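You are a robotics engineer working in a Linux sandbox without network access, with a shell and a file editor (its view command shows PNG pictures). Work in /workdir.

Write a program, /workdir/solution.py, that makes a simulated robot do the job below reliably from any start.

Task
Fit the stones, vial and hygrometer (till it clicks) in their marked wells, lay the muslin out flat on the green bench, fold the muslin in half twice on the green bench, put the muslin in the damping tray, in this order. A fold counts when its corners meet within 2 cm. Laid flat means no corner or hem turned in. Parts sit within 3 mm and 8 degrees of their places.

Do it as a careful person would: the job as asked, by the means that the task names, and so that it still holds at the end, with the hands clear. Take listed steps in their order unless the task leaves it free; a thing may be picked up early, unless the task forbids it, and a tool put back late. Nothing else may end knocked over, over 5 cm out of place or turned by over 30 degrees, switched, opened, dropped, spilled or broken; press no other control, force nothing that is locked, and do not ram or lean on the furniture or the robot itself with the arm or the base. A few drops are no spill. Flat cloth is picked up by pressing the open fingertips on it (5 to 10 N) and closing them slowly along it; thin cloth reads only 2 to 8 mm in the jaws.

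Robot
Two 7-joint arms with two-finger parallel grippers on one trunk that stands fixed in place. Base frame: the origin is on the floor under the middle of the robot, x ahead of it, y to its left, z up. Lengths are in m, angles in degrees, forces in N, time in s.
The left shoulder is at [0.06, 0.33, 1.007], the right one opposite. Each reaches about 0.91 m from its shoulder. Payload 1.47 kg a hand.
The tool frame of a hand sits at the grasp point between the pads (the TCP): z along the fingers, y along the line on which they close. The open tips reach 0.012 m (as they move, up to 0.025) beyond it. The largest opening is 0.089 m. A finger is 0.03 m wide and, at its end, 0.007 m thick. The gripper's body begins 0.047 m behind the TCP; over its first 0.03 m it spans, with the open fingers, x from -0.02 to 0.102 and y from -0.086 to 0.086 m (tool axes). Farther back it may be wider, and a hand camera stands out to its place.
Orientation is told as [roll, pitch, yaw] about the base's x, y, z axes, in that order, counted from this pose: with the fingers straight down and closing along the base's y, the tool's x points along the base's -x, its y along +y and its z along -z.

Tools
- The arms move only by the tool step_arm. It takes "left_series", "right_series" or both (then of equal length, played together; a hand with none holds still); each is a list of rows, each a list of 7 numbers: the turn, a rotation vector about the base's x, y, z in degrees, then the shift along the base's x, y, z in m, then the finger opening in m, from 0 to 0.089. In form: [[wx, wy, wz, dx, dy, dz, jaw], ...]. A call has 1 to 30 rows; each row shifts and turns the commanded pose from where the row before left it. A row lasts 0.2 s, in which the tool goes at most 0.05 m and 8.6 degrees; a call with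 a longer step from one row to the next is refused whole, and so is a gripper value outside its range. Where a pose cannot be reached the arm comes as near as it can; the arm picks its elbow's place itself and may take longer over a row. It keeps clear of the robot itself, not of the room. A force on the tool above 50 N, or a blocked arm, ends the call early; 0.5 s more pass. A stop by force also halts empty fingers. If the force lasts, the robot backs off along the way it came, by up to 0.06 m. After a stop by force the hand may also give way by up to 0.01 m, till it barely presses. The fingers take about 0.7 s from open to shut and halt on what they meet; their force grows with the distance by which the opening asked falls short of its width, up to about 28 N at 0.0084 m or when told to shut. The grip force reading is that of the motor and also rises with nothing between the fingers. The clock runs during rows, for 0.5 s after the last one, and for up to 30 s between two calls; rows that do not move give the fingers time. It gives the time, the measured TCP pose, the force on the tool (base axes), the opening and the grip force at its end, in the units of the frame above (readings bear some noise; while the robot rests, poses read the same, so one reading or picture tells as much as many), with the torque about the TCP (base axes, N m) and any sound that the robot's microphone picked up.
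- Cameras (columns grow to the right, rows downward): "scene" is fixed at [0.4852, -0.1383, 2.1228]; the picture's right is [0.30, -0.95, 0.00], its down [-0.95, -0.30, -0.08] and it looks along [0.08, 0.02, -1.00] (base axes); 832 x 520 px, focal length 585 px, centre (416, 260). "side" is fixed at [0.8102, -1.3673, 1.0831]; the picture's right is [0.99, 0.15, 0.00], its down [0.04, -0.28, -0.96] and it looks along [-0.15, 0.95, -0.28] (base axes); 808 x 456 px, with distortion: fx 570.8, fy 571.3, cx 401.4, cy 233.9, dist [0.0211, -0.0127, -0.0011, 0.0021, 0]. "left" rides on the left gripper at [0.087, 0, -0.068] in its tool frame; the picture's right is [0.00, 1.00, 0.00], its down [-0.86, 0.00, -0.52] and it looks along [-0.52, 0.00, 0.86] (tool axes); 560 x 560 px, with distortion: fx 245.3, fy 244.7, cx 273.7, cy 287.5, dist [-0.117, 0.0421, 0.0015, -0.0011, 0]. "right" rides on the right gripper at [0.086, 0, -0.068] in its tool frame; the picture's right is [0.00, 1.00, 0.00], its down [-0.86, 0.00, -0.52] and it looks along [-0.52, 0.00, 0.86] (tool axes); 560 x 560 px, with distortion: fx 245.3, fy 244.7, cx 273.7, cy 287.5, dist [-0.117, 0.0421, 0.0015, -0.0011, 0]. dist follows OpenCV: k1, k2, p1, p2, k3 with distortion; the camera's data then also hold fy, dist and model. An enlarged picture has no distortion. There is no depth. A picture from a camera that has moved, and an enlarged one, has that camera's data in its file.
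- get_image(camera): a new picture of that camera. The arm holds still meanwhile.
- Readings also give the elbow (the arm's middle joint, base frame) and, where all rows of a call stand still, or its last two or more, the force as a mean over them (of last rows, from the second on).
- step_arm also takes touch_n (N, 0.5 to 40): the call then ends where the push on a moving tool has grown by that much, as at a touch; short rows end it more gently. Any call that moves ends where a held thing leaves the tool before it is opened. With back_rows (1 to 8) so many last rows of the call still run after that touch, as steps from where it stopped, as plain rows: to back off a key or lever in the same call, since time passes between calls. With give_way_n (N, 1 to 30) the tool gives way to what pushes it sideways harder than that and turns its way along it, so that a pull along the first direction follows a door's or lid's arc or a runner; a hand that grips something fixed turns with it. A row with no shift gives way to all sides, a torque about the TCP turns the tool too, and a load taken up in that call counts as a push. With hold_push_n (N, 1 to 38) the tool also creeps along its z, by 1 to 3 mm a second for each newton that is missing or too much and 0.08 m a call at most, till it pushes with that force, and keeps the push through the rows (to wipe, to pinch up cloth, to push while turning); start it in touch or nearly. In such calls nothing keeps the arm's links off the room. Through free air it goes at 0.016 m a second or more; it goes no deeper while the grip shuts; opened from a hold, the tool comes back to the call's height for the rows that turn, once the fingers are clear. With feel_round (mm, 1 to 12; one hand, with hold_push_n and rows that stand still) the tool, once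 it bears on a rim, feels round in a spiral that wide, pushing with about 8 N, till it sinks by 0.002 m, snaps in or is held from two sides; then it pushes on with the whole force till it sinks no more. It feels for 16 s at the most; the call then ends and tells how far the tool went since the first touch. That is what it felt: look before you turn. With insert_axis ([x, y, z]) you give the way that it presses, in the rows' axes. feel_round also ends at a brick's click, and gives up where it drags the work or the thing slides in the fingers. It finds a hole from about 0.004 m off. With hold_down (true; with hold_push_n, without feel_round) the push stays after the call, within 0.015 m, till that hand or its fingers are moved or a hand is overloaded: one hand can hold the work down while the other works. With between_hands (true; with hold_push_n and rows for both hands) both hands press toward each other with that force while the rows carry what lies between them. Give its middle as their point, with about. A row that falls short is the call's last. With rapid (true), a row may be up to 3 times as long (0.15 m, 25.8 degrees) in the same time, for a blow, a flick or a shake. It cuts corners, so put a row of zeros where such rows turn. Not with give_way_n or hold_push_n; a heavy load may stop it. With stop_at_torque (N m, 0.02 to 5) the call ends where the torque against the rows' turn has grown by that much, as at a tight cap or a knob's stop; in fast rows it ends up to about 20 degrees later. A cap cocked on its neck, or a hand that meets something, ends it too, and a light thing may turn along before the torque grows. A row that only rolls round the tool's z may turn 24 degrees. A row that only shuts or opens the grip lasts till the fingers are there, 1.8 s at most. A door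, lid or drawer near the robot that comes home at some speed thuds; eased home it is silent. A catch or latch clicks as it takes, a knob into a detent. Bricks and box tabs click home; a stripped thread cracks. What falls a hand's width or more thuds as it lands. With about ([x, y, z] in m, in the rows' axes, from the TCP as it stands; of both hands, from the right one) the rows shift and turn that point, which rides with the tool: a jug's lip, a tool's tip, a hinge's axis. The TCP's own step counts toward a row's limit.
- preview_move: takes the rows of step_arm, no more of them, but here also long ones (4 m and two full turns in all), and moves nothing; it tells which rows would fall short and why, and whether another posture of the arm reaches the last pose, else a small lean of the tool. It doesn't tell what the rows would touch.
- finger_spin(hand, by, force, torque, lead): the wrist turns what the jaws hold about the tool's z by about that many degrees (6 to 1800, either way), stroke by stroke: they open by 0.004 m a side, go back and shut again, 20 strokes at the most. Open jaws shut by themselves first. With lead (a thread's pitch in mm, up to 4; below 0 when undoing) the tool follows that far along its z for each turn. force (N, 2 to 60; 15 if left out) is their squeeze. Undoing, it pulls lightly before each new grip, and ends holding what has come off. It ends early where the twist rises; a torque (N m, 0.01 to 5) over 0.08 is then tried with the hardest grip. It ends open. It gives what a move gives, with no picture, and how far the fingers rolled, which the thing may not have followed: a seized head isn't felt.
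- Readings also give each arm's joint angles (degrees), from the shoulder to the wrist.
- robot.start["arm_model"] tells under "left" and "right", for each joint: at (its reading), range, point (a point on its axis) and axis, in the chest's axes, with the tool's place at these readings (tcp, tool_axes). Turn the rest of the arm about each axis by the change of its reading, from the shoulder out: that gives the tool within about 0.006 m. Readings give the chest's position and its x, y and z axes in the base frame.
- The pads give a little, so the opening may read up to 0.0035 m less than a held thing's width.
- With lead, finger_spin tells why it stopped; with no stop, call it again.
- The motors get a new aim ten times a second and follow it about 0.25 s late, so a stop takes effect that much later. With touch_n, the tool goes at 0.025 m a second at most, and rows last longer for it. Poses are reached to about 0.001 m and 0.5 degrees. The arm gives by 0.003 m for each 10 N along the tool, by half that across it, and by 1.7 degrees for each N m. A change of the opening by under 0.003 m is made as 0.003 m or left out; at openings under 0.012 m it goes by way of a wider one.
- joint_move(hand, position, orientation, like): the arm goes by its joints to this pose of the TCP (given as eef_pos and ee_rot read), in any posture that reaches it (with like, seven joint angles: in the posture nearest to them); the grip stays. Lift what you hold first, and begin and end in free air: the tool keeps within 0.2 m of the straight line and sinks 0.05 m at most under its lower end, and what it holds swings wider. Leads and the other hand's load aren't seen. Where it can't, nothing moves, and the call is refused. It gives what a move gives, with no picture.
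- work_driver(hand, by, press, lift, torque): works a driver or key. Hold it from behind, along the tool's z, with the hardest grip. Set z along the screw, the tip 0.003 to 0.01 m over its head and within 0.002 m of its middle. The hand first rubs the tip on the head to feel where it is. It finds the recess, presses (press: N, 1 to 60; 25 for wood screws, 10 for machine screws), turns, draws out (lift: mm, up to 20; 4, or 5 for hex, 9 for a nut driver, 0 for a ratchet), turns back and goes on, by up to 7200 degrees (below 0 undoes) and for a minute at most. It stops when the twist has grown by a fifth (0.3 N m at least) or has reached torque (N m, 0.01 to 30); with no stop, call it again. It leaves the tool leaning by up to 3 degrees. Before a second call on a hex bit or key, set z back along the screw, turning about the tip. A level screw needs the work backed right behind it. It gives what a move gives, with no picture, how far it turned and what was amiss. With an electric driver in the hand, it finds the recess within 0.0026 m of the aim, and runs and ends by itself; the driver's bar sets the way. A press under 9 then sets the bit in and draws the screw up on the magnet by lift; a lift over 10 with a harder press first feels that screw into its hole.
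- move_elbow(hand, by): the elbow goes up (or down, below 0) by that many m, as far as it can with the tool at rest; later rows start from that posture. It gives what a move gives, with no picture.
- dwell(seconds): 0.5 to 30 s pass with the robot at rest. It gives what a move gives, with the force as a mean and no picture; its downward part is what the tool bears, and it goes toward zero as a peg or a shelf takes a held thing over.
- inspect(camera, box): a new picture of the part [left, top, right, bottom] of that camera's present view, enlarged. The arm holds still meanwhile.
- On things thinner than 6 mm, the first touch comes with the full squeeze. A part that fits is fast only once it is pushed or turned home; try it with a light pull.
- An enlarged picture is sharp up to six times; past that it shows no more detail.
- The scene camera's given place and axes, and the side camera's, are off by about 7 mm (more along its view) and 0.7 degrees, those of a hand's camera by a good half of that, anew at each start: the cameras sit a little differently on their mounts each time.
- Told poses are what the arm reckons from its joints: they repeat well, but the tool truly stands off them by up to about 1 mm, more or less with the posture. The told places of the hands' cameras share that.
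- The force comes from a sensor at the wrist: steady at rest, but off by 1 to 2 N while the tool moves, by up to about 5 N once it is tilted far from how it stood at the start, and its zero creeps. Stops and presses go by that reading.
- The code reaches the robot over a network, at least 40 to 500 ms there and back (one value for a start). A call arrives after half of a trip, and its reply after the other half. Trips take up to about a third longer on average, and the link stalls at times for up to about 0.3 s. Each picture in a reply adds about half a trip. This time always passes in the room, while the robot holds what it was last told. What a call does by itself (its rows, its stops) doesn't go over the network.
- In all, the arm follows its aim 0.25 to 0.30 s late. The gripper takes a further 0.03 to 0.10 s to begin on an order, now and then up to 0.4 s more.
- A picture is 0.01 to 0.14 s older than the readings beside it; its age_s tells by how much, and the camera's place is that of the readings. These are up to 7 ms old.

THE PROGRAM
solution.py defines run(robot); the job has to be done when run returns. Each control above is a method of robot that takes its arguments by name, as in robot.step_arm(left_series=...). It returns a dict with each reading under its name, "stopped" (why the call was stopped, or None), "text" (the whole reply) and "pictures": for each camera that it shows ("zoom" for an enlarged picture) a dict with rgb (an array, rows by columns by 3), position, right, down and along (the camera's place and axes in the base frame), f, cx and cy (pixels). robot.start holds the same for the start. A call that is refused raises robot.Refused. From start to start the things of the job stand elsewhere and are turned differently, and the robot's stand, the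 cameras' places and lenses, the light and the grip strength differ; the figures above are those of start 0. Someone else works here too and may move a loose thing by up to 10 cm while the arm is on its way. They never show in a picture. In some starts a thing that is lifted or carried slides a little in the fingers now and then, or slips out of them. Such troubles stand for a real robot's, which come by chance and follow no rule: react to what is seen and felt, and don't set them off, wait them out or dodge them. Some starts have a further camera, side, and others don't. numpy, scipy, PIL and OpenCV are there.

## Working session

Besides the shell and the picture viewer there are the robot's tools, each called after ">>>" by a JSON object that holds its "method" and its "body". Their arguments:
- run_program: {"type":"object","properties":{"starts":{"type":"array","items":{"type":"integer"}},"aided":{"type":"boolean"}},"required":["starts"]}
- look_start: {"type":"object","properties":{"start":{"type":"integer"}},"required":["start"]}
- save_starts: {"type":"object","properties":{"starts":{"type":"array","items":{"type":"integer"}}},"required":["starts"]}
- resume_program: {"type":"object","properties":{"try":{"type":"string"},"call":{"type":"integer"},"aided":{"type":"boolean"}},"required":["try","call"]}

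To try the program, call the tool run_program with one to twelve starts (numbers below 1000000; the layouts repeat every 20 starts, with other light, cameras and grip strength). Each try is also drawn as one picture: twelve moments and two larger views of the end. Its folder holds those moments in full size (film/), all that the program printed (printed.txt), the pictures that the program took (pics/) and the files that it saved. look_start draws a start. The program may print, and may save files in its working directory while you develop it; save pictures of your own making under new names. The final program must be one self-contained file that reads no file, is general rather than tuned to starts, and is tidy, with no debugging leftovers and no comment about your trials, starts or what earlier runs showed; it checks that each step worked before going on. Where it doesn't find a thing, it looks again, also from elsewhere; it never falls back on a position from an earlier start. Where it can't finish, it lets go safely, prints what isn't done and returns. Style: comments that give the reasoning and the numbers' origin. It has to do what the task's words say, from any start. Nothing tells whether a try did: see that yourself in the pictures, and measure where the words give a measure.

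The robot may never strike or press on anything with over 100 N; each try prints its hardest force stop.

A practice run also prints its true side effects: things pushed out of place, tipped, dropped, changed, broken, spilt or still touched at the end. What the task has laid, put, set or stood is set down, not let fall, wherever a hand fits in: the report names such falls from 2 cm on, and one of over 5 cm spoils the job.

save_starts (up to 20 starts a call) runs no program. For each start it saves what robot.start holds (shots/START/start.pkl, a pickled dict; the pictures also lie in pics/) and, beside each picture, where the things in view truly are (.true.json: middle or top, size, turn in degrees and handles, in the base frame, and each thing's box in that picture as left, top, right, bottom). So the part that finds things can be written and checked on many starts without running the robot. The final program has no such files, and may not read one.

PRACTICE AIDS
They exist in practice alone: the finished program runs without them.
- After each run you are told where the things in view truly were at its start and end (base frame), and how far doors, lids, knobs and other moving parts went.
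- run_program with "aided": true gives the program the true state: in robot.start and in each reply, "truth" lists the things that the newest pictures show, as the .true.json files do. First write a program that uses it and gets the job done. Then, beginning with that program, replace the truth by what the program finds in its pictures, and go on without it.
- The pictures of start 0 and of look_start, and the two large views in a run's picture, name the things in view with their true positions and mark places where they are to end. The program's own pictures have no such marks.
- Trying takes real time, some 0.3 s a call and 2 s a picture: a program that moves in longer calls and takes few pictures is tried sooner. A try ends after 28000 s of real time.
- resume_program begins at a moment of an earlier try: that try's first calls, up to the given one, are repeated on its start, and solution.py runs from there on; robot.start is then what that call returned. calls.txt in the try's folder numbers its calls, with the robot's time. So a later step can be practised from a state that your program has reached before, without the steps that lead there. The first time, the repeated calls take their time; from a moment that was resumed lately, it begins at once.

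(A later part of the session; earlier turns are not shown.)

```bash
cd /workdir; cat src/h_cloth.py
```

```text
# ---------------------------------------------------------------- handling the muslin

PARKED = {'left': Pose([0.40, 0.50, 1.0], 180, jaw=OPEN), 'right': Pose([0.40, -0.50, 1.0], 180, jaw=OPEN)}
LET_GO_Z = 0.762                # the shut fingertips are then 7 mm over the bench


class Pinch:
    """Both fingertips land on the cloth, `jaw` apart about `middle`, and raise a pleat as they
    close. With `draw`, the finger that `way` points to stands still and the other comes to it."""

    def __init__(self, hand, middle, way, jaw, draw=True, lean=(0, 0)):
        self.hand, self.middle, self.way, self.jaw = hand, np.array(middle, float), unit(way), jaw
        self.draw, self.lean, self.floor, self.yaw = draw, lean, BENCH_Z, None

    @property
    def pleat(self):
        return self.middle + self.draw * self.jaw / 2 * self.way

    def pose(self, above):
        """The fingertips so far above the cloth. The hand leans only about the line on which it
        closes, so that both tips come down together."""
        shoulder, across = SHOULDER[self.hand][:2], left_of(self.way)
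        farthest = max(self.middle, self.pleat, key=lambda xy: length(xy - shoulder))
        across = across if across @ (farthest - shoulder) > 0 else -across
        pose = leaned(self.hand, Pose([*farthest, 0.76 + above], self.yaw or 0, self.lean, self.jaw), across, most=30)
        z = pose.axes[:, 2]
        tips = at_height(self.middle, self.floor + 0.002 + above + 0.015 * length(z[:2]))
        return pose.but(p=tips - tip_length(self.jaw) * z)

    def way_now(self, pose):
        return toward(heading(self.way) + pose.yaw - self.yaw)


def apart(a, b):
    """Distance between two convex outlines (or lines) that don't cross."""
    return min(-depth_in(one, p) for one, two in ((a, b), (b, a)) for p in two)


def footprint(xy, yaw):
    """What a gripper and its camera cover, seen from above."""
    return xy + np.array([[0.04, -0.09], [0.04, 0.09], [-0.125, 0.09], [-0.125, -0.09]]) @ toward(np.array([yaw, yaw + 90]))


class Handler:
    """Sees, pinches, carries and lets go of the muslin. It is worked on between the tray and the
    bench's left edge, about the line y = middle."""

    def __init__(self, place):
        self.place, self.arms, self.eyes = place, place.arms, place.eyes
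        # Nearer than 0.30 m the arms would meet the trunk.
        self.near = max(place.bench[:, 0].min() + 0.04, 0.30)
        # The vial stands as high as the gripper's body comes down, which reaches 0.125 m out.
        self.vial = place.tray.well(3)
        low, high = max(place.tray.outline(0.04)[:, 1].max(), self.vial[1] + 0.115), place.bench[:, 1].max() - 0.02
        self.middle, self.room = min((low + high) / 2, max(0.1, low + 0.21)), high - low
        self.expected, self.doubted, self.misses, self.holding = None, None, 0, []
        print('band', round(low, 3), round(high, 3), 'middle', round(self.middle, 3), 'near', round(self.near, 3))  #DEV

    def risen(self, hand, z):
        now = self.arms.cmd[hand]
        return leaned(hand, now.but(z=max(now.z, z)))

    def travel(self, goals):
        """The hands rise and go to their goals. A hand without one makes room, unless it holds the cloth."""
        free = [hand for hand in HANDS if all(pinch.hand != hand for pinch in self.holding)]
        goals = {hand: goals.get(hand, [PARKED[hand]]) for hand in free}
        for _ in range(2):
            if not self.arms.go({hand: [self.risen(hand, 0.86)] + goals[hand] for hand in free}, step=0.048):
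                return True
            self.arms.go({hand: self.risen(hand, 1.0) for hand in free})
            for hand in free:
                self.arms.unwind(hand)
        return False

    def look_at(self, hand, xy):
        """Takes the camera 0.5 m above xy, but no farther out than the arm can hold it upright."""
        out = xy - SHOULDER[hand][:2]
        camera = at_height(SHOULDER[hand][:2] + unit(out) * np.clip(length(out), 0.42, 0.56), BENCH_Z + 0.5)
        self.travel({hand: [self.eyes.pose_to_see(hand, camera, at_height(xy, BENCH_Z))]})
        for each in HANDS:
            self.arms.unwind(each)

    def blob(self, view, plan):
        found = plan.outlines(cloth_mask(self.place, plan, view)[0])
        return found[0] if found and area(found[0]) > 0.004 else None

    def search(self):
        """Looks for the muslin in wide views, over one part of the bench after another."""
        plan = Map(self.place.bench.mean(0), 0.75, 0.003)
        for hand, x, y in (('left', 0.55, 0.25), ('right', 0.55, -0.05), ('left', 0.75, 0.1), ('right', 0.7, -0.4)):
            self.look_at(hand, np.array([x, y]))
            outline = self.blob(self.eyes.look(hand), plan)
            if outline is not None:
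                return outline.mean(0)
        raise Failed('the muslin was not found on the bench')

    def look(self):
        """The muslin, seen whole. The right camera is the better measured one."""
        for _ in range(5):
            xy = self.search() if self.expected is None else self.expected
            hand = 'left' if xy[1] > self.middle + 0.1 else 'right'
            self.look_at(hand, xy)
            # This part of the picture is free of the fingers.
            view = self.eyes.look(hand, [100, 10, 450, 360])
            outline = self.blob(view, Map(xy, 0.4, 0.001))
            self.expected = None if outline is None else (outline.min(0) + outline.max(0)) / 2
            if outline is not None and view.holds(view.pixel(at_height(outline, CLOTH_Z)), 6).all():
                sheet = Sheet(outline)
                report(self, view, sheet)  #DEV
                return sheet
            print('   look again')  #DEV
        raise Failed('the muslin could not be seen whole')

    def shift_seen(self, hand, sheet, xy, half):
        """How far the sheet lies off where it was seen, by a close look round xy; None if it has moved."""
        near, wide = Map(xy, half, 0.001), Map(xy, half + 0.02, 0.001)
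        mask, shown = cloth_mask(self.place, near, self.eyes.zoom(hand, at_height(xy, CLOTH_Z), 1.2 * half))
        seen, known = (np.where(m, 1, -1).astype(np.float32) for m in (mask, wide.region(sheet.outline)))
        agree = cv2.matchTemplate(known, seen * shown, cv2.TM_CCORR) / max(shown.sum(), 1)
        shifts = 0.02 - 0.001 * np.indices(agree.shape)[::-1].reshape(2, -1).T
        # Along a straight hem any shift fits; the smallest is taken.
        best = np.argmax(agree.ravel() - 2 * length(shifts))
        print('   shift', hand, (shifts[best] * 1e3).round(), agree.ravel()[best].round(2))  #DEV
        return shifts[best] if agree.ravel()[best] > 0.75 and length(shifts[best]) < 0.017 else None

    def arrange(self, pinches):
        """Chooses the yaws. Returns whether the hands reach and keep clear of the tray and each other."""
        for pinch in pinches:
            if (spare_reach(pinch.hand, pinch.pose(0.06)) < 0.018 or length(pinch.middle - self.vial) < 0.11
                    or depth_in(self.place.tray.outline(), pinch.middle) > -0.04 or pinch.middle[0] < 0.25):
                return False
        if len(pinches) == 1:
            pinch, = pinches
            pinch.yaw = self.arms.wrist_yaw(pinch.hand, pinch.middle, heading(pinch.way) + 90,
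                                            near=azimuth(pinch.hand, pinch.middle) + 180)
            return True
        left, right = pinches
        turn = wrap(90 - heading(left.pleat - right.pleat))
        if abs(turn) > 70 or apart(*(np.array([SHOULDER[p.hand][:2], p.pleat]) for p in pinches)) < 0.16:
            return False
        options = []
        for pinch, side in zip(pinches, (1, -1)):
            # The wrist has to hold the yaw here, and all along the way on which the cloth is laid.
            later = [azimuth(pinch.hand, [x, self.middle + side * y]) - turn for x in (0.3, 0.75) for y in (0.08, 0.2)]
            stops = [azimuth(pinch.hand, pinch.middle), *later]
            yaws = heading(pinch.way) + 90 + 180 * np.arange(-2, 4)
            options.append(yaws[(yaws > max(stops) + 10) & (yaws < min(stops) + 350)])

        def room(yaws):
            return min(apart(footprint(left.pleat, yaws[0]), footprint(right.pleat, yaws[1])), 0.1)

        yaws = max(itertools.product(*options), key=lambda y: room(y) - 1e-5 * sum(abs(np.array(y) - 180)), default=None)
        if yaws is None or room(yaws) < 0.025:
            return False
        left.yaw, right.yaw = yaws
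        return True

    def land(self, pinches, sheet, half=0.06):
        """Sets the fingertips on the cloth. Returns False if it isn't where it was seen."""
        arms = self.arms
        if not self.travel({p.hand: [p.pose(0.14).but(jaw=OPEN), p.pose(0.06).but(jaw=OPEN)] for p in pinches}):
            return False
        for pinch in pinches if sheet else []:
            shift = self.shift_seen(pinch.hand, sheet, pinch.middle, half)
            if shift is not None:
                pinch.middle += shift
            elif self.doubted is None or length(self.doubted - sheet.centre) > 0.01:
                # A tall heap looks different from near by. If it is seen here again, it has not moved.
                self.doubted = sheet.centre
                return False
        arms.go({p.hand: [p.pose(0.04), p.pose(0.012)] for p in pinches}, step=0.02)
        return all(arms.touch_down(p.hand, p.pose(-0.01).z) for p in pinches)

    def pinch(self, pinches, sheet, least=0.0013, half=0.06):
        """Pinches and lifts by 3 cm. Returns whether all hold; if not, all that is held is let go."""
        arms, more = self.arms, self.misses % 3
        for pinch in pinches:
            # After a miss the fingers take in more cloth, farther from its edge.
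            pinch.jaw += 0.01 * more
            pinch.middle += 0.009 * more * pinch.draw * pinch.way
        if not self.land(pinches, sheet, half):
            self.let_go(smooth=True)
            return False
        paths = {}
        for pinch in pinches:
            pose, drawn = arms.cmd[pinch.hand], pinch.pleat - pinch.middle
            jaws = [pinch.jaw] * 3 + [*np.linspace(pinch.jaw, 0.014, 7)[1:], 0, 0]
            paths[pinch.hand] = [pose.but(jaw=jaw, xy=pose.xy + (1 - jaw / pinch.jaw) * drawn) for jaw in jaws]
        arms.play(paths, hold_push_n=8 + more)
        arms.go({p.hand: arms.cmd[p.hand].but(z=arms.cmd[p.hand].z + 0.03) for p in pinches})
        print('   widths', [arms.width(p.hand) for p in pinches], [p.middle.round(3).tolist() for p in pinches], [round(p.yaw) for p in pinches])  #DEV
        held = all(arms.width(p.hand) > least for p in pinches)
        self.misses, self.holding = 0 if held else self.misses + 1, self.holding + pinches
        if not held:
            self.let_go(smooth=True)
        return held

    def carry(self, stations, **options):
        """Moves through the stations (a pose for each hand). If the cloth slips from a hand or an
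        arm is stopped, what is still held is set down in the middle. Returns whether all went well."""
        arms, pinches = self.arms, self.holding
        stopped = arms.go({p.hand: [leaned(p.hand, each[p.hand]) for each in stations] for p in pinches}, **options)
        if not stopped and all(arms.width(p.hand) > 0.0005 for p in pinches):
            return True
        print('   LOST', stopped, [arms.width(p.hand) for p in pinches])  #DEV
        middle = np.mean([arms.cmd[p.hand].xy for p in pinches], 0)
        over = {p.hand: arms.cmd[p.hand].but(xy=arms.cmd[p.hand].xy - middle + [0.5, self.middle], lean=(0, 0),
                                             z=max(arms.cmd[p.hand].z, 1.0)) for p in pinches}
        arms.go({hand: [arms.cmd[hand].but(z=pose.z), leaned(hand, pose), leaned(hand, pose.but(z=0.78))]
                 for hand, pose in over.items()}, step=0.03)
        self.let_go()
        self.expected = None
        return False

    def let_go(self, smooth=False, then=None):
        """Opens as the pinch closed, backward. To smooth, the fingertips press meanwhile and so
        spread the pleat, whose crease would stay otherwise; `then` is a last stroke for each hand."""
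        arms, paths, pinches, self.holding = self.arms, {}, self.holding, []
        if not pinches:
            return
        for pinch in pinches:
            if smooth:
                arms.touch_down(pinch.hand, pinch.floor + 0.015, force=2.5)
            pose = arms.cmd[pinch.hand]
            back = -pinch.way_now(pose) * pinch.draw / 2
            path = [pose] * (2 if smooth else 0) + [pose.but(jaw=jaw, xy=pose.xy + jaw * back)
                                          for jaw in np.linspace(0.014, pinch.jaw + 0.004, 6)]
            if then:
                path += [path[-1].but(xy=path[-1].xy + part * then[pinch.hand]) for part in np.linspace(0.2, 1, 5)]
            paths[pinch.hand] = path
        arms.play(paths, **({'hold_push_n': 4} if smooth else {}))
        arms.go({p.hand: self.risen(p.hand, 0.82) for p in pinches}, step=0.02)
```

```bash
cd /workdir; cat src/i_flatten.py src/j_fold.py
```

```text
# ---------------------------------------------------------------- laying the muslin out

def hem_pinch(hand, sheet, corner, way, inward):
    """Along the hem that runs from the corner that way, the fingers' edge flush with it and the outer
    pad 8 mm from the other hem. This pleat can be spread flat again, and tucks no hem under."""
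    way = unit(way)
    inward = left_of(way) * np.sign(cross(way, inward))
    along, across = (sheet.outline - corner) @ way, (sheet.outline - corner) @ inward
    hem = np.median(np.r_[0, across[(abs(along - 0.033) < 0.02) & (abs(across) < 0.04)]])
    side = np.median(np.r_[0, along[(abs(across - hem - 0.016) < 0.008) & (abs(along) < 0.06)]])
    return Pinch(hand, corner + (side + 0.029) * way + (hem + 0.013) * inward, way, 0.042)


def hem_pinches(sheet, left, right):
    return [hem_pinch('left', sheet, left, right - left, sheet.centre - left),
            hem_pinch('right', sheet, right, left - right, sheet.centre - right)]


def tip_pinch(hand, sheet, tip, partner):
    """A clean corner is taken by the hem that leads toward the partner, any other tip across it."""
    if tip.score > 0.45:
        return hem_pinch(hand, sheet, tip.p, *sorted(tip.hems, key=lambda hem: hem @ (tip.p - partner)))
    return Pinch(hand, tip.p + 0.043 * tip.inward, tip.inward, 0.05)


class Flattener:
    """Hung from two points and dragged onto the bench, the muslin shows its true corners at the
    trailing end. Once two neighbouring corners are held, it comes down flat."""

    def __init__(self, handler):
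        self.handler, self.arms, self.random = handler, handler.arms, np.random.default_rng(0)

    def drag_out(self, sheet):
        """One hand lifts the muslin clear by a tip and drags it out aslant, into reach of both hands."""
        handler, arms = self.handler, self.arms
        tips = sorted(sheet.corners, key=lambda c: -c.score - self.random.normal(0, 0.15))
        options = [tip_pinch(hand, sheet, tip, sheet.centre) for hand in HANDS for tip in tips]
        options += [Pinch(hand, sheet.outline.mean(0), [0, 1], 0.04) for hand in HANDS]
        pinch = next((p for p in options if handler.arrange([p])), None)
        if pinch is None:
            raise Failed('the muslin is out of reach')
        if not handler.pinch([pinch], sheet):
            return
        hand, held = pinch.hand, arms.cmd[pinch.hand]
        side = 1 if hand == 'left' else -1
        first = np.array([handler.near + 0.09, handler.middle - side * 0.17])
        last = np.array([handler.near + 0.34, handler.middle + side * 0.19])
        yaw = np.clip(held.yaw, azimuth(hand, last) + 60, azimuth(hand, last) + 300)
        top, end = Pose([*first, 1.22], yaw), Pose([*last, LET_GO_Z + 0.003], yaw)
        if (handler.carry([{hand: held.but(z=0.88)}, {hand: top}], rest=2)
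                and handler.carry([{hand: end}], step=0.035)):
            handler.let_go(smooth=pinch.jaw < 0.045)
            handler.expected = (first + last) / 2

    def lay(self, pinches, sheet, on_hem, turn_over=False):
        """Hangs the muslin from both hands, draws it taut and lays it down."""
        handler, arms = self.handler, self.arms
        if not handler.pinch(pinches, sheet):
            return
        held = {hand: arms.cmd[hand] for hand in HANDS}
        line = held['left'].xy - held['right'].xy
        ahead = 1 if (cross(line, sheet.outline.mean(0) - held['right'].xy) > 0) != turn_over else -1
        turn = wrap(90 - heading(line))

        def station(xy, z, span, part=1.0):
            # To be turned over, the held hem has to point upward, or it would lie folded back.
            half, lean = toward(heading(line) + part * turn) * span / 2, (35 * turn_over * part, 0)
            return {hand: leaned(hand, Pose([*(xy + side * half), z], held[hand].yaw + part * turn, lean), way=(1, 0))
                    for hand, side in zip(HANDS, (1, -1))}

        here, slack = np.array([0.5 + 0.1 * turn_over, handler.middle]), length(line) - 0.015
        between = (here + held['right'].xy + line / 2) / 2
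        if not handler.carry([{hand: held[hand].but(z=0.85) for hand in HANDS},
                                       station(between, 0.99, slack, 0.5), station(here, 1.13, slack)]):
            return
        arms.go(station(here, 1.13, max(slack, min(0.42, handler.room - 0.04))), step=0.005, touch_n=2.5)
        span = length(arms.cmd['left'].xy - arms.cmd['right'].xy) - 0.006
        print('   span', round(span, 3), [arms.width(h) for h in HANDS])  #DEV
        # Held by a hem, the muslin hangs by its other side; the pleats take 0.1 m of the held one.
        touch = BENCH_Z - 0.004 + SIDES[int(span + 0.1 < SIDES.mean())]
        # The lower hem meets the bench on a shallow slope, so that it trails and no corner buckles
        # under. The way is 0.43 m long, so that its end drags the whole cloth straight.
        start = np.array([0.30 if ahead > 0 else max(handler.near, 0.33) + 0.43, handler.middle])
        way = [(0, touch + 0.012), (0.13, touch - 0.018), (0.37, 0.80), (0.42, 0.778), (0.43, LET_GO_Z)]
        if turn_over:
            start[0], way = 0.81, [(0, touch + 0.012), (0.1, touch - 0.018), (0.32, 0.82), (0.37, 0.79)]
        if (handler.carry([station(start, 1.13, span)], rest=2)
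                and handler.carry([station(start + [ahead * x, 0], z, span) for x, z in way], step=0.03)):
            strokes = {hand: np.array([ahead * 0.01, side * 0.015]) for hand, side in zip(HANDS, (1, -1))}
            handler.let_go(smooth=on_hem and not turn_over, then=strokes if on_hem and not turn_over else None)
            handler.expected = start + [ahead * 0.25, 0]
        note('flip' if turn_over else 'hem' if on_hem else 'rough', '>' if ahead > 0 else '<')  #DEV

    def best_pair(self, sheet):
        """The two pinches most likely to hold neighbouring corners, and whether they lie on one hem."""
        options = []
        for a, b in itertools.permutations(sheet.corners, 2):
            distance, way = length(b.p - a.p), unit(b.p - a.p)
            inward = left_of(way) * np.sign(cross(way, sheet.centre - a.p))
            on_hem = (sheet.open > 0.55 and 0.27 < distance < 0.37
                      and min(a.inward @ unit(inward + way), b.inward @ unit(inward - way)) > 0.88)
            # Tips more than 0.4 m apart are the ends of a diagonal, and would only give a triangle.
            score = (a.score + b.score + 2 * a.score * b.score * np.exp(-((distance - 0.33) / 0.04) ** 2)
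                     + 0.5 * on_hem - (distance > 0.4) + min(distance, 0.3) + self.random.normal(0, 0.05))
            if distance > 0.2 and way[1] < 0:
                pinches = (hem_pinches(sheet, a.p, b.p) if on_hem
                           else [tip_pinch('left', sheet, a, b.p), tip_pinch('right', sheet, b, a.p)])
                options.append((score, pinches, on_hem))
        options.sort(key=lambda option: -option[0])
        return next((option[1:] for option in options if self.handler.arrange(option[1])), None)

    def mend(self, sheet, turn_over):
        """Lays the nearly flat muslin anew, held by the near or the far hem. Holding a faulty corner
        draws its ridges out. A tip that is creased under can only be wiped out from above, so for
        that the muslin is turned over, held by the sounder hem."""
        order = np.argsort(sheet.frame[:, 0])
        hems = sorted((order[:2], order[2:]), key=lambda ends: sheet.gaps[ends].max(), reverse=not turn_over)
        for ends in hems:
            pinches = hem_pinches(sheet, *sorted(sheet.frame[ends], key=lambda p: -p[1]))
            if self.handler.arrange(pinches):
                self.lay(pinches, sheet, True, turn_over)
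                return True
        return False

    def wipe(self, sheet, anchor, inward):
        """One fingertip holds the cloth down at the anchor while the other skims outward, over the
        edge, and lays down what stands up. Tilted by 2 degrees, the hand presses on the first alone."""
        handler, arms = self.handler, self.arms
        for hand in HANDS if anchor[1] > handler.middle - 0.05 else HANDS[::-1]:
            pinch = Pinch(hand, anchor, inward, 0.0, lean=-1.0 * inward)
            if handler.arrange([pinch]):
                if handler.land([pinch], sheet, half=0.08):
                    pose = arms.cmd[hand]
                    path = [pose.but(jaw=jaw, xy=pose.xy - jaw / 2 * inward) for jaw in np.linspace(0.012, 0.08, 10)]
                    arms.play({hand: [pose] * 2 + path}, hold_push_n=8)
                    arms.go({hand: handler.risen(hand, 0.82)}, step=0.02)
                return
        print('   NOWIPE', anchor)  #DEV

    def iron(self, sheet, index):
        corner = sheet.frame[index]
        hems = np.array([unit(sheet.frame[k] - corner) for k in (index - 1, index - 3)])
        tip = sheet.outline[np.argmin(length(sheet.outline - corner))]
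        way = unit(np.maximum(hems @ (tip - corner), 0.001) @ hems)
        self.wipe(sheet, corner + 0.012 * hems.sum(0) + 0.058 * way, way)
        note('iron', '%s%s' % ('nf'[int(corner[0] > sheet.centre[0])], 'rl'[int(corner[1] > sheet.centre[1])]))  #DEV

    def run(self):
        """Works till the muslin lies flat, and returns it as seen then."""
        best, stalls, mended, ironed = 0.0, 0, 0, []
        for _ in range(ROUNDS):
            sheet = self.handler.look()
            # A tip that is tucked under leaves a gap of 10 mm or more.
            if sheet.flat_within(0.007 if mended < 2 else 0.009):
                return sheet
            if sheet.open > 0.92 and sheet.flat_within(0.036):
                todo = [k for k in np.argsort(-sheet.gaps) if sheet.gaps[k] > 0.007
                        and sum(length(p - sheet.frame[k]) < 0.1 for p in ironed) < 2]
                if todo and sheet.dent < 0.013:
                    ironed.append(sheet.frame[todo[0]])
                    self.iron(sheet, todo[0])
                    continue
                mended, ironed = mended + 1, []
                if self.mend(sheet, turn_over=sheet.gaps.max() > 0.012 and sheet.dent < 0.013):
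                    continue
            stalls = 0 if sheet.open > best + 0.04 else stalls + 1
            best, ironed = max(best, sheet.open), []
            pair = stalls < 3 and self.best_pair(sheet)
            if pair:
                self.lay(pair[0], sheet, pair[1])
            else:
                # Where laying gains nothing, one hand shakes the folds up anew.
                self.drag_out(sheet)
                note('one')  #DEV
                best, stalls = 0.0, 0
        raise Failed('the muslin would not lie flat')


# ---------------------------------------------------------------- folding the muslin

def middles_of(sheet):
    """The middles of the sheet's near, right, far and left side."""
    middles = (sheet.frame + np.roll(sheet.frame, -1, 0)) / 2
    return np.roll(middles, -np.argmin(middles[:, 0]), 0)


class Folder:
    """The muslin is pinched at both ends of its middle line and lifted, so that the halves hang side
    by side with their corners together, and is then laid down doubled. No corner is touched."""

    def __init__(self, handler):
        self.handler, self.arms, self.place = handler, handler.arms, handler.place

    def drape(self, turn, end, ahead, way, over):
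        """Lifts the held cloth to the height `over`, turns it and takes it along `ahead` to `end`.
        The way's stations are (distance from the end, height, backward lean of the fingers)."""
        held = {p.hand: self.arms.cmd[p.hand].but(lean=p.lean) for p in self.handler.holding}
        middle, start = np.mean([pose.xy for pose in held.values()], 0), end - way[0][0] * ahead

        def station(xy, z, angle=turn, lean=0):
            rotation = toward(np.array([angle, angle + 90]))
            return {hand: Pose([*(xy + (pose.xy - middle) @ rotation), z], pose.yaw + angle, pose.lean @ rotation - lean * ahead)
                    for hand, pose in held.items()}

        parts = np.linspace(0, 1, 2 + int(abs(turn) / 15))
        aloft = [station(middle + part * (start - middle), over, part * turn) for part in parts]
        return (self.handler.carry(aloft + [station(start, way[0][1])], step=0.03, turn=6, rest=4)
                and self.handler.carry([station(end - back * ahead, z, lean=lean) for back, z, lean in way[1:]], step=0.025))

    def lay_doubled(self, hanging):
        """Lays the hanging halves down toward the robot. Their hems meet the bench on a slope of 1 in 6,
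        so that they trail and no corner buckles under. At the end the fingers lean back by 25 degrees,
        for the fold to fall onto its side. Returns the folded sheet as seen then, or None."""
        handler, cmd, touch = self.handler, self.arms.cmd, BENCH_Z + hanging
        end, ahead = np.array([handler.near + 0.09, handler.middle]), np.array([-1.0, 0])
        way = [(0.33, touch + 0.01, 0), (0.15, touch - 0.02, 0), (0.035, BENCH_Z + 0.05, 25), (0, BENCH_Z + 0.034, 25)]
        if not self.drape(wrap(90 - heading(cmd['left'].xy - cmd['right'].xy)), end, ahead, way, touch + 0.045):
            return None
        for pinch in handler.holding:
            # The finger that lies on the fold is the one to move.
            pinch.draw, pinch.way = True, pinch.way * np.sign(pinch.way_now(cmd[pinch.hand]) @ ahead)
        handler.let_go()
        handler.expected = end - hanging / 2 * ahead
        return handler.look()

    def take_sheet(self, sheet):
        """Pinches the middles of the side hems. Returns the length that will hang, or None."""
        near, right, far, left = middles_of(sheet)
        line = unit(left - right)
        pinches = [Pinch(hand, xy, left_of(line), 0.045, draw=False)
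                   for hand, xy in zip(HANDS, (left - 0.018 * line, right + 0.018 * line))]
        if self.handler.arrange(pinches) and self.handler.pinch(pinches, sheet):
            return length(far - near) / 2

    def take_strip(self, strip):
        """On two loose layers the fingers may slide the top one alone. So the right hand first lifts
        the folded edge, which raises a ridge in both, and the left hand takes that ridge's open end.
        The hands lean apart, to make room for the right one's camera."""
        near, right, far, left = middles_of(strip)
        line = unit(far - near)
        first = Pinch('right', near + 0.022 * line, left_of(line), 0.045, draw=False, lean=20 * line)
        second = Pinch('left', far - 0.028 * line, left_of(line), 0.045, draw=False, lean=-15 * line)
        planned = first.middle.copy()
        if not (self.handler.arrange([first]) and self.handler.arrange([second])):
            return None
        first.yaw = second.yaw = 180 + heading(line)
        if self.handler.pinch([first], strip, half=0.12):
            second.middle += first.middle - planned
            if self.handler.pinch([second], None):
                return length(left - right) / 2

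    def halved(self, sheet, size):
        """Whether the sheet is the rectangle of this size. Layers that miss each other by 14 mm
        make it 7 mm wider; a layer that is turned under or rumpled makes it smaller or uneven."""
        excess = sheet.size.T - np.sort(size)
        print('   excess', (excess * 1e3).round().tolist())  #DEV
        return excess.max() < 0.03 and excess.min() > -0.03 and sheet.dent < 0.02

    def fold(self, sheet, take):
        """Returns the folded sheet, or None. A missed pinch is tried again while the sheet keeps its shape."""
        for _ in range(3):
            hanging = take(sheet)
            if hanging:
                return self.lay_doubled(hanging)
            before, sheet = sheet, self.handler.look()
            if abs(sheet.size - before.size).max() > 0.01:
                return None
        return None

    def fold_twice(self, sheet):
        """Returns the muslin folded in four, or None if a fold didn't come out true."""
        near, right, far, left = middles_of(sheet)
        depth, width = SIDES if length(left - right) > length(far - near) else SIDES[::-1]
        note('fold1')  #DEV
        strip = self.fold(sheet, self.take_sheet)
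        if strip is None or not self.halved(strip, [depth / 2, width]):
            return None
        note('fold2')  #DEV
        packet = self.fold(strip, self.take_strip)
        return packet if packet is not None and self.halved(packet, SIDES / 2) else None

    def stow(self, packet):
        """Hangs the packet from its last fold, which holds all four layers, and draws it over the
        tray's rim into the bay: the rim strokes the loose corners back, so that none buckles under."""
        handler, place = self.handler, self.place
        place.see_tray()
        for _ in range(3):
            near, _, far, _ = middles_of(packet)
            across = far - near
            pinch = Pinch('right', near + 0.029 * unit(across), across, 0.042)
            if handler.arrange([pinch]) and handler.pinch([pinch], packet, 0.0022):
                break
            packet = handler.look()
        else:
            return False
        # The way runs along the row of wells, so that it passes neither them nor the vial.
        tray = place.tray
        bay = tray.xy(BAY_MIDDLE)
        ahead = tray.frame[0] * np.sign(tray.frame[0] @ toward(-135))
        hanging = length(across) - length(pinch.pleat - near)
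        touch, end = BENCH_Z + hanging + tip_length(0), bay + (hanging - length(across) / 2) * ahead
        outside = (end - bay) @ ahead + TRAY_HALF[0] + 0.04
        way = [(outside, touch + 0.022, 0), (outside - 0.05, touch + 0.02, 0), (0.01, BAY_Z + 0.055, 0), (0, BAY_Z + 0.04, 0)]
        pose = self.arms.cmd['right']
        yaw = self.arms.wrist_yaw('right', [end, end - outside * ahead], pose.yaw + heading(-ahead) - heading(across), 360)
        if not self.drape(yaw - pose.yaw, end, ahead, way, touch + 0.13):
            return False
        pinch.floor = BAY_Z
        handler.let_go(smooth=True)
        return True
```

```bash
cd /workdir; cat src/f_fit.py; cat dev/report.py dev/log.py dev/x_common.py; sed -n 1,60p src/c_tray.py
```

```text
class Fitter:
    """Puts the parts in their wells with the right hand. The fingers close across the row of
    wells, where no neighbour is in their way. A well's floor is level with the bay's."""

    def __init__(self, place):
        self.place, self.arms, self.eyes = place, place.arms, place.eyes

    def move(self, goals, **options):
        return self.arms.go({'right': goals}, **options)

    def tell(self, tag, part):  #DEV
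        print(part.name, tag, 't', self.arms.reply['time'], 'w', self.arms.width('right'))  #DEV

    def holds(self, part):
        return self.arms.width('right') > part.diameter - 0.008 > self.arms.cmd['right'].jaw

    def find(self, part, well):
        """Where the next such part stands. One in or by this well comes first; earlier wells are done."""
        for view in self.place.tray_views():
            tray = self.place.tray
            for view in (self.eyes.zoom('right', at_height(tray.centre, BAY_Z), 0.19), view):
                found = []
                for floor in (BAY_Z, BENCH_Z):
                    for xy, misfit, bias in part.sightings(view, tray.centre, 0.3, floor):
                        on_bench = tray.floor_at(xy) == BENCH_Z
                        if floor == BAY_Z: print('   seen', part.name, np.round(tray.frame @ (xy - tray.centre), 4), round(misfit * 1e3, 1), round(bias * 1e3, 1))  #DEV
                        done = any(length(xy - tray.well(k)) < 0.012 for k in range(well))
                        near = depth_in(self.place.bench, xy) > 0 and depth_in(tray.outline(), xy) > -0.13
                        if misfit < 0.004 and on_bench == (floor == BENCH_Z) and near and not done:
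                            found.append(xy)
                if found:
                    return min(found, key=lambda xy: length(xy - tray.well(well)))
        raise Failed(f'no upright {part.name} was found')

    def close_look(self, part, xy, floor, limit):
        """The part's place from an enlarged picture, if it stands within the limit of xy."""
        view = self.eyes.zoom('right', at_height(xy, floor + np.mean(part.band[1:])), 0.045)
        seen = part.sightings(view, xy, 0.055, floor)
        print('   near', [((((s[0] - xy) @ toward(self.arms.cmd['right'].yaw + np.array([0, 90])).T) * 1e3).round(1).tolist(), round(float(s[1]) * 1e3, 1), round(float(s[2]) * 1e3, 1)) for s in seen][:2])  #DEV
        return next((s[0] for s in seen if s[1] < 0.004 and length(s[0] - xy) < limit), None)

    def hover(self, part, xy, floor, well):
        jaw = part.diameter + 0.018
        yaw = self.arms.wrist_yaw('right', [xy, self.place.tray.well(well)], self.place.tray.yaw)
        pose = Pose([*xy, max(floor + part.height + 0.012 + tip_length(jaw), 0.8)], yaw, jaw=jaw)
        self.move([pose.but(z=np.clip(self.arms.cmd['right'].z, pose.z, 0.88)), pose])

    def grip(self, part, xy, floor):
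        """Lowers the open fingers round the part and shuts them. Returns whether they hold it."""
        self.arms.settle('right', xy)
        pose = self.arms.cmd['right'].but(z=floor + part.grip + tip_length(part.diameter))
        if self.move(pose, step=0.005, touch_n=4):
            return False
        self.move(pose.but(jaw=part.diameter + 0.004))
        self.move(pose.but(jaw=part.diameter - 0.012), rest=1)
        self.tell('gripped', part)  #DEV
        return self.holds(part)

    def pick(self, part, xy, well):
        """Grips the part. Returns the middle of its foot in the tool's axes, or None if it has gone."""
        arms, floor = self.arms, self.place.tray.floor_at(xy)
        self.hover(part, xy, floor, well)
        xy = self.close_look(part, xy, floor, 0.015)
        if xy is None or not self.grip(part, xy, floor):
            return None
        # The part and later the well are seen from the same side and distance, so that what is
        # left of the camera's error is the same for both.
        xy = self.close_look(part, arms.pose('right').xy, floor, 0.006)
        return None if xy is None else (at_height(xy, floor) - arms.pose('right').p) @ arms.axes('right')

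    def carry(self, xy, foot):
        """Takes the part over xy, low enough that it would stay upright if it slipped."""
        over = self.arms.cmd['right'].but(z=RIM_Z + 0.008 + foot[2])
        return self.move(over, step=0.02) or self.move(over.but(xy=xy), step=0.03)

    def insert(self, part, well, foot):
        """Lowers the held part into the well. Returns whether it sank in."""
        arms, place = self.arms, self.place
        for _ in range(3):
            target = place.tray.well(well)
            if self.carry(target, foot) or not self.holds(part):
                print('LOST', part.name)  #DEV
                return False
            self.tell('over', part)  #DEV
            place.track_tray(self.eyes.look('right'))
            if length(place.tray.well(well) - target) < 0.005:
                break
        over = STRIP_Z + 0.002 + foot[2]
        if self.move(arms.cmd['right'].but(z=over + 0.002), step=0.005, touch_n=4):
            return False
        place.tray = place.tray.fitted(self.eyes.look('right')) or place.tray
        print('   well moved', ((place.tray.well(well) - target) * 1e3).round(1))  #DEV
        # The well has 0.5 mm of play, and the aim is good to about 1 mm. Each miss makes the places
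        # round it less likely. A part that is pressed hard on the rim or dragged over it tips
        # between the pads, so it is lowered slowly and lifted again for each new try.
        places = Map(place.tray.well(well), 0.003, 0.0001).places.reshape(-1, 2)
        chance = np.exp(-(length(places - place.tray.well(well)) / 0.0014) ** 2)
        for _ in range(20):
            self.move(arms.cmd['right'].but(z=over))
            arms.settle('right', places[np.argmax(chance)], foot)
            m0, f0 = np.array(arms.reply['right_moment']), arms.force('right')  #DEV
            if not arms.touch_down('right', over - 0.005, force=2.5, step=0.0005):
                arms.touch_down('right', BAY_Z - 0.004 + foot[2], force=4, step=0.002)
            touched = arms.point('right', foot)
            F = toward(arms.cmd['right'].yaw + np.array([0, 90])).T  #DEV
            self.tell('touch %.4f %s' % (touched[2], ((touched[:2] - place.tray.well(well)) @ F * 1e3).round(1)), part)  #DEV
            print('   lever', (left_of(np.array(arms.reply['right_moment'] - m0)[:2]) @ F).round(3), (arms.force('right') - f0).round(1))  #DEV
            if not self.holds(part) or touched[2] > STRIP_Z + 0.0015:
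                return False
            # A part that has slid down in the fingers meets the floor early, but still below the rim.
            if touched[2] < STRIP_Z - 0.0035:
                return True
            chance *= 1 - 0.8 * np.exp(-(length(places - touched[:2]) / 0.0008) ** 2)
        return False

    def put_back(self, part, xy, foot):
        """A part that has shifted in the fingers rights itself when it is stood in the bay again."""
        if self.holds(part) and not self.carry(xy, foot):
            self.arms.touch_down('right', BAY_Z - 0.01 + foot[2], force=3, step=0.003)

    def let_go(self, part):
        pose = self.arms.pose('right').but(jaw=part.diameter + 0.014)
        self.move(pose, rest=2)
        self.move(pose.but(z=max(pose.z, STRIP_Z + part.height + 0.035)), step=0.02)

    def press_home(self, part, well):
        """Presses on the part with the shut fingertips; their height tells whether it is seated."""
        arms = self.arms
        seated = BAY_Z + part.height + tip_length(0)
        pose = arms.cmd['right'].but(xy=self.place.tray.well(well), z=seated + 0.02, jaw=0)
        self.move([pose.but(z=max(pose.z, arms.cmd['right'].z)), pose], rest=2)
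        arms.touch_down('right', seated - 0.006, force=4, step=0.002)
        self.tell('top %.4f' % (arms.pose('right').z - seated), part)  #DEV
        home = abs(arms.pose('right').z - seated) < 0.003
        if home and part is HYGROMETER:
            for push in (18, 25, 32):
                if 'snap' not in arms.heard:
                    arms.play({'right': [arms.cmd['right']] * 6}, hold_push_n=push)
                    print('push', push, 'snap' in arms.heard)  #DEV
            home = 'snap' in arms.heard
        self.move(pose)
        return home

    def fit(self, part, well):
        place = self.place
        for _ in range(8):
            self.arms.heard = ''
            xy = self.find(part, well)
            foot = self.pick(part, xy, well) if length(xy - place.tray.well(well)) > 0.003 else None
            if length(xy - place.tray.well(well)) <= 0.003 or foot is not None and self.insert(part, well, foot):
                self.let_go(part)
                if self.press_home(part, well):
                    return
                # It lies askew on the well's rim, and is taken out again.
                self.hover(part, place.tray.well(well), STRIP_Z, well)
                self.grip(part, place.tray.well(well), BAY_Z + 0.005)
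                foot = np.array([0, 0, part.grip + tip_length(part.diameter) + 0.003])
            if foot is not None:
                self.put_back(part, place.tray.xy([0, 0.03]), foot)
            self.let_go(part)
            print('RETRY', part.name)  #DEV
        raise Failed(f'the {part.name} would not go into its well')

    def run(self):
        for well, part in enumerate((STONE, STONE, STONE, VIAL, HYGROMETER)):
            self.fit(part, well)

PLANS, NOTES = [], []
def note(*a):
    NOTES.append(''.join(a))
def report(handler, v, sheet, z=None):
    T = [t for t in handler.eyes.truth or [] if t['name'] == 'muslin']; t = T[0] if T else {}
    tag = ' '.join(NOTES); NOTES.clear(); z = z or CLOTH_Z
    plan = Map(sheet.centre, 0.24, 0.001); im = plan.draw(v, z)[0]
    C = np.array(t.get('own_corners', np.zeros((0, 3))))
    for p in C: cv2.circle(im, tuple(map(int, plan.cells(v.cast(p, z)))), 3, (0, 0, 255), -1)
    im = np.ascontiguousarray(im[::-1])
    for c in sheet.corners:
        if c.score > 0.1:
            u = plan.cells(c.p).astype(int); cv2.putText(im, '%.1f' % c.score, (int(u[0]) - 12, int(480 - u[1]) - 6), 0, 0.6, (255, 0, 0), 2)
    cv2.putText(im, '%s a%.2f' % (tag, sheet.open), (5, 26), 0, 0.9, (255, 255, 0), 2)
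    PLANS.append(cv2.resize(im, (375, 375), interpolation=cv2.INTER_AREA))
    S = PLANS + [PLANS[0] * 0] * (-len(PLANS) % 4)
    cv2.imwrite('plans.png', np.vstack([np.hstack(S[i:i + 4]) for i in range(0, len(S), 4)])[..., ::-1])
    mm = lambda a: (np.asarray(a) * 1e3).round().astype(int).tolist()
    order = np.argsort((np.arctan2(*(sheet.frame - sheet.centre).T[::-1]) + np.pi))
    pairs = mm(sorted(length(a - b) for a, b in itertools.combinations(C, 2))) if len(C) else ''
    print('LOOK', len(PLANS), tag, 't%.0f' % handler.arms.reply['time'], 'a%.2f' % sheet.open, t.get('lies_open'), 'size', mm(sheet.size.ravel()), 'gaps', mm(sheet.gaps[order]), 'dent', mm(sheet.dent), 'true', pairs)
    pic = dict(v.picture); pic.pop('rgb')
    keep('look%d' % len(PLANS), dict(view=v.__dict__ | dict(tool=v.tool.__dict__, picture=pic), truth=t, outline=sheet.outline, tag=tag))

LAYOUTS = np.array([[0.473, -0.455], [0.417, -0.452], [0.374, -0.443], [0.383, -0.423], [0.398, -0.531], [0.411, -0.387], [0.469, -0.233], [0.39, -0.42], [0.374, -0.465], [0.467, -0.307], [0.421, -0.522], [0.342, -0.477], [0.431, -0.475], [0.435, -0.273], [0.369, -0.479], [0.499, -0.283], [0.413, -0.336], [0.5, -0.389], [0.449, -0.397], [0.474, -0.303]])
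def layout(place): return int(np.argmin(length(LAYOUTS - place.tray.centre)))
import pickle, builtins
_LOG = open('log.txt', 'w')
def print(*a, **k):
    builtins.print(*a, file=_LOG, flush=True)
def keep(name, obj):
    pickle.dump(obj, open(name + '.pkl', 'wb'))

def truth_of(place, name='muslin', cams=('scene', 'left', 'right')):
    for cam in cams:
        T = [t for t in place.arms.robot.get_image(camera=cam).get('truth', []) if t['name'] == name]
        if T: return T[0]

def quick_setup(robot):
    """skips survey and calibration; bench and tray from the truth"""
    place = Workplace(robot); arms, eyes = place.arms, place.eyes
    T = {}
    for c in ('scene', 'left', 'right'):
        for t in robot.get_image(camera=c)['truth']: T.setdefault(t['name'], t)
    x, y, _ = T['green bench']['top']
    place.bench = np.array([[x - .39, y - .59], [x + .39, y - .59], [x + .39, y + .36], [x + .16, y + .59], [x - .39, y + .59]])
    tr = T['damping tray']; place.tray = Tray(*tr['centre'][:2], tr['yaw'])
    arms.go({hand: arms.cmd[hand].but(z=max(0.95, arms.cmd[hand].z), jaw=OPEN) for hand in HANDS})
    arms.go({hand: Pose([0.42, s * 0.27, 1.05], 180, jaw=OPEN) for hand, s in zip(HANDS, (1, -1))})
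    for h in HANDS: eyes.mount_by_fingers(h, [eyes.look(h)])
    return place

SHOTS = []
def shot(place, hand, tag, half=0.055, point=None):
    arms = place.arms
    point = arms.point(hand, np.array([0, 0, 0.015])) if point is None else point
    v = place.eyes.zoom(hand, point, half)
    im = cv2.resize(v.rgb, (250, 250), interpolation=cv2.INTER_AREA)
    cv2.putText(im, tag, (3, 14), 0, 0.5, (255, 255, 0), 1)
    SHOTS.append(im); return v
def sheet_out(name, cols):
    S = SHOTS + [SHOTS[0] * 0] * (-len(SHOTS) % cols)
    cv2.imwrite(name + '.png', np.vstack([np.hstack(S[i:i + cols]) for i in range(0, len(S), cols)])[..., ::-1])

def hem_at(place, hand, p, into, span=0.03):
    v = place.eyes.zoom(hand, at_height(p, CLOTH_Z), 0.06)
    plan = Map(p, 0.06, 0.0005); m = cloth_mask(place, plan, v)
    t = np.arange(-span, span, 0.0005)
    vals = sample(m.astype(float), plan.cells(p + t[:, None] * into))
    return p + t[np.argmax(vals > 0.5)] * into

def joints(arms): print('   J', arms.reply['left_joint angles'], arms.reply['right_joint angles'])

LAYOUTS = np.array([[0.473, -0.455], [0.417, -0.452], [0.374, -0.443], [0.383, -0.423], [0.398, -0.531], [0.411, -0.387], [0.469, -0.233], [0.39, -0.42], [0.374, -0.465], [0.467, -0.307], [0.421, -0.522], [0.342, -0.477], [0.431, -0.475], [0.435, -0.273], [0.369, -0.479], [0.499, -0.283], [0.413, -0.336], [0.5, -0.389], [0.449, -0.397], [0.474, -0.303]])
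def layout(place): return int(np.argmin(length(LAYOUTS - place.tray.centre)))


# ---------------------------------------------------------------- the tray

# The tray's own measures, in its frame: u along the row of wells, v from the bay toward the wells.
TRAY_HALF = np.array([0.12, 0.165])
RIM_Z, STRIP_Z, BAY_Z = 0.76, 0.747, 0.737
WELL_U, WELL_V = (-0.096, -0.052, -0.008, 0.035, 0.088), 0.131     # STONE three times, WATER, METER
WELL_RADIUS = (0.0165, 0.0165, 0.0165, 0.0135, 0.0235)
LABEL_V, LABEL_HALF = 0.098, np.array([0.019, 0.007])
BAY_MIDDLE, BAY_HALF = np.array([0, -0.043]), 0.114
SQUARE = np.array([[-1.0, -1.0], [1, -1], [1, 1], [-1, 1]])


def strip_edges():
    """Points on the edges of the wells, the labels and the strip; normals toward the brighter side."""
    points, normals = [], []

    def line(a, b, count, normal):
        points.extend(np.linspace(a, b, count + 2)[1:-1])
        normals.extend([normal] * count)

    around = toward(np.arange(0, 360, 15))
    for u, radius in zip(WELL_U, WELL_RADIUS):
        points.extend([u, WELL_V] + radius * around)
        normals.extend(around)
        label = [u, LABEL_V] + LABEL_HALF * SQUARE
        for k, count in enumerate((7, 4, 7, 4)):
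            line(label[k], label[(k + 1) % 4], count, toward(90 * k - 90))
    u, v = TRAY_HALF
    line([-u, v], [u, v], 24, [0, -1])
    line([-u, 0.095], [-u, v], 8, [1, 0])
    line([u, 0.095], [u, v], 8, [-1, 0])
    return np.array(points), np.array(normals, float)


STRIP_POINTS, STRIP_NORMALS = strip_edges()


class Tray:
    """The tray's pose. `bleed` is how far bright areas spread over dark ones in the picture."""

    def __init__(self, x, y, yaw, bleed=0.0, z=STRIP_Z):
        self.centre, self.yaw, self.bleed, self.z = np.array([x, y]), yaw, bleed, z
        self.frame = toward(np.array([yaw, yaw + 90]))

    def xy(self, local):
        return self.centre + np.asarray(local, float) @ self.frame

    def well(self, index):
        return self.xy([WELL_U[index], WELL_V])

    def outline(self, margin=0.0):
        return self.xy((TRAY_HALF + margin) * SQUARE)

    def floor_at(self, xy):
        """Height of what a part stands on there."""
        u, v = self.frame @ (xy - self.centre)
        if abs(u) > TRAY_HALF[0] or abs(v) > TRAY_HALF[1]:
            return BENCH_Z
```

View /workdir/v/m.png

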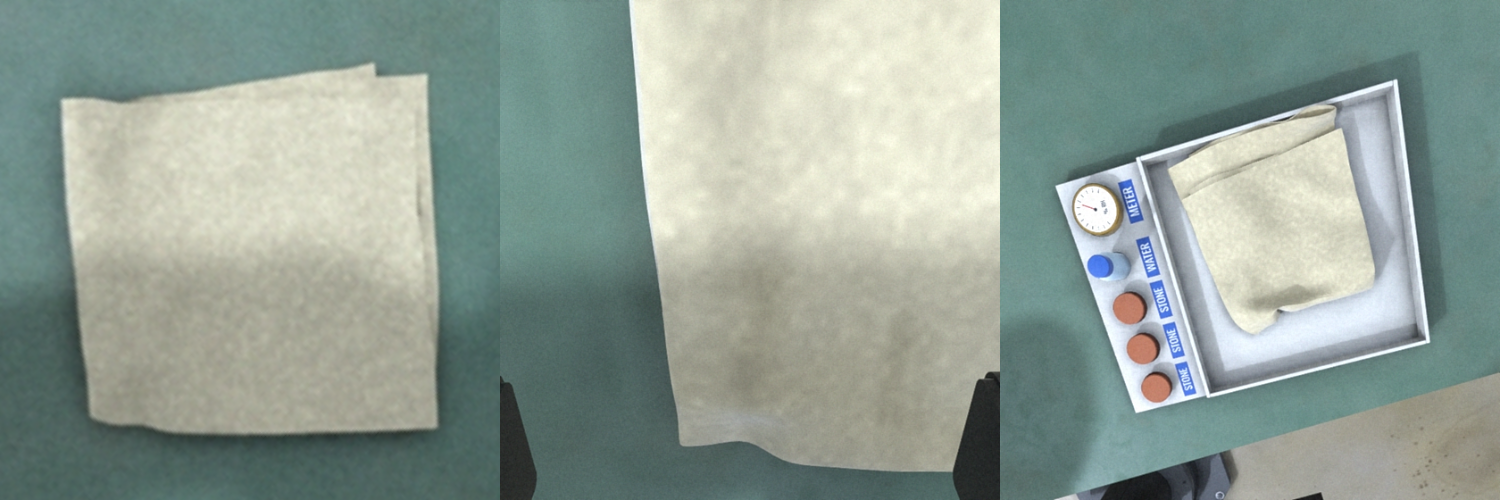

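```bash
cd /workdir; cat dev/seq.py; python dev/seq.py 022 2>&1 | cut -c1-420 | head -60; grep LOOK runs/022_start300/log.txt | cut -c1-200
```

```text
import sys,re,glob
for f in sorted(glob.glob(sys.argv[1]+'/log.txt')):
    out=[]
    for l in open(f):
        m=re.match(r'LOOK (\d+) (.*?) ?t\d+ a([\d.]+) .*gaps \[(.*?)\] dent (\d+) true (.*)',l)
        if m:
            n,tag,a,g,d,t=m.groups()
            s='%s:%s %s'%(n,tag,a)
            if float(a)>0.9: s+=' g%s d%s'%(g.replace(', ','/'),d)
            if 'fold1' in tag: s+=' T%s'%eval(t or '[]')[:2]
            if 'fold2' in tag or 'tray' in tag: s+=' T%s'%t
            out.append(s)
        m=re.match(r'   widths (\[.*?\])',l)
        if m and (min(eval(m.group(1)))<0.0014 or len(sys.argv)>2): out.append('w'+'/'.join('%.1f'%(w*1e3) for w in eval(m.group(1))))
        if 'LOST' in l: out.append('LOST(%s)'%('short' if 'short' in l else 'left' if 'left the' in l else l.strip()[5:40]))
        elif l.startswith('   STOP'): out.append('STOP(%s)'%('short' if 'short' in l else l.strip()[-90:-50]))
        if re.match(r'\S*(Error|Failed)',l): out.append(l.strip())
        if l.startswith('RETRY'): out.append(l.strip())
    print('==',f.split('start')[1].split('/')[0],' | '.join(out))
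LOOK 1  t262 a0.21 0.21 size [112, 137, 153, 238] gaps [15, 4, 0, 40] dent 30 true [78, 94, 101, 164, 169, 246]
LOOK 2 one t290 a0.36 0.35 size [176, 146, 366, 233] gaps [8, 44, 29, 23] dent 26 true [32, 41, 200, 223, 228, 248]
LOOK 3 rough> t330 a0.66 0.63 size [248, 217, 342, 325] gaps [6, 14, 8, 10] dent 17 true [152, 174, 322, 342, 344, 393]
LOOK 4 hem< t371 a1.00 0.96 size [339, 325, 353, 350] gaps [5, 5, 12, 0] dent 4 true [319, 333, 349, 352, 474, 484]
LOOK 5 ironfl t389 a1.00 0.96 size [340, 325, 354, 349] gaps [6, 5, 7, 0] dent 3 true [324, 333, 352, 353, 480, 484]
LOOK 6 fold1 t439 a0.51 0.5 size [167, 168, 355, 353] gaps [0, 6, 7, 0] dent 4 true [3, 4, 352, 355, 355, 358]
LOOK 7 fold2 t465 a0.50 0.49 size [168, 169, 345, 355] gaps [1, 13, 5, 3] dent 2 true [13, 15, 329, 341, 342, 354]
```

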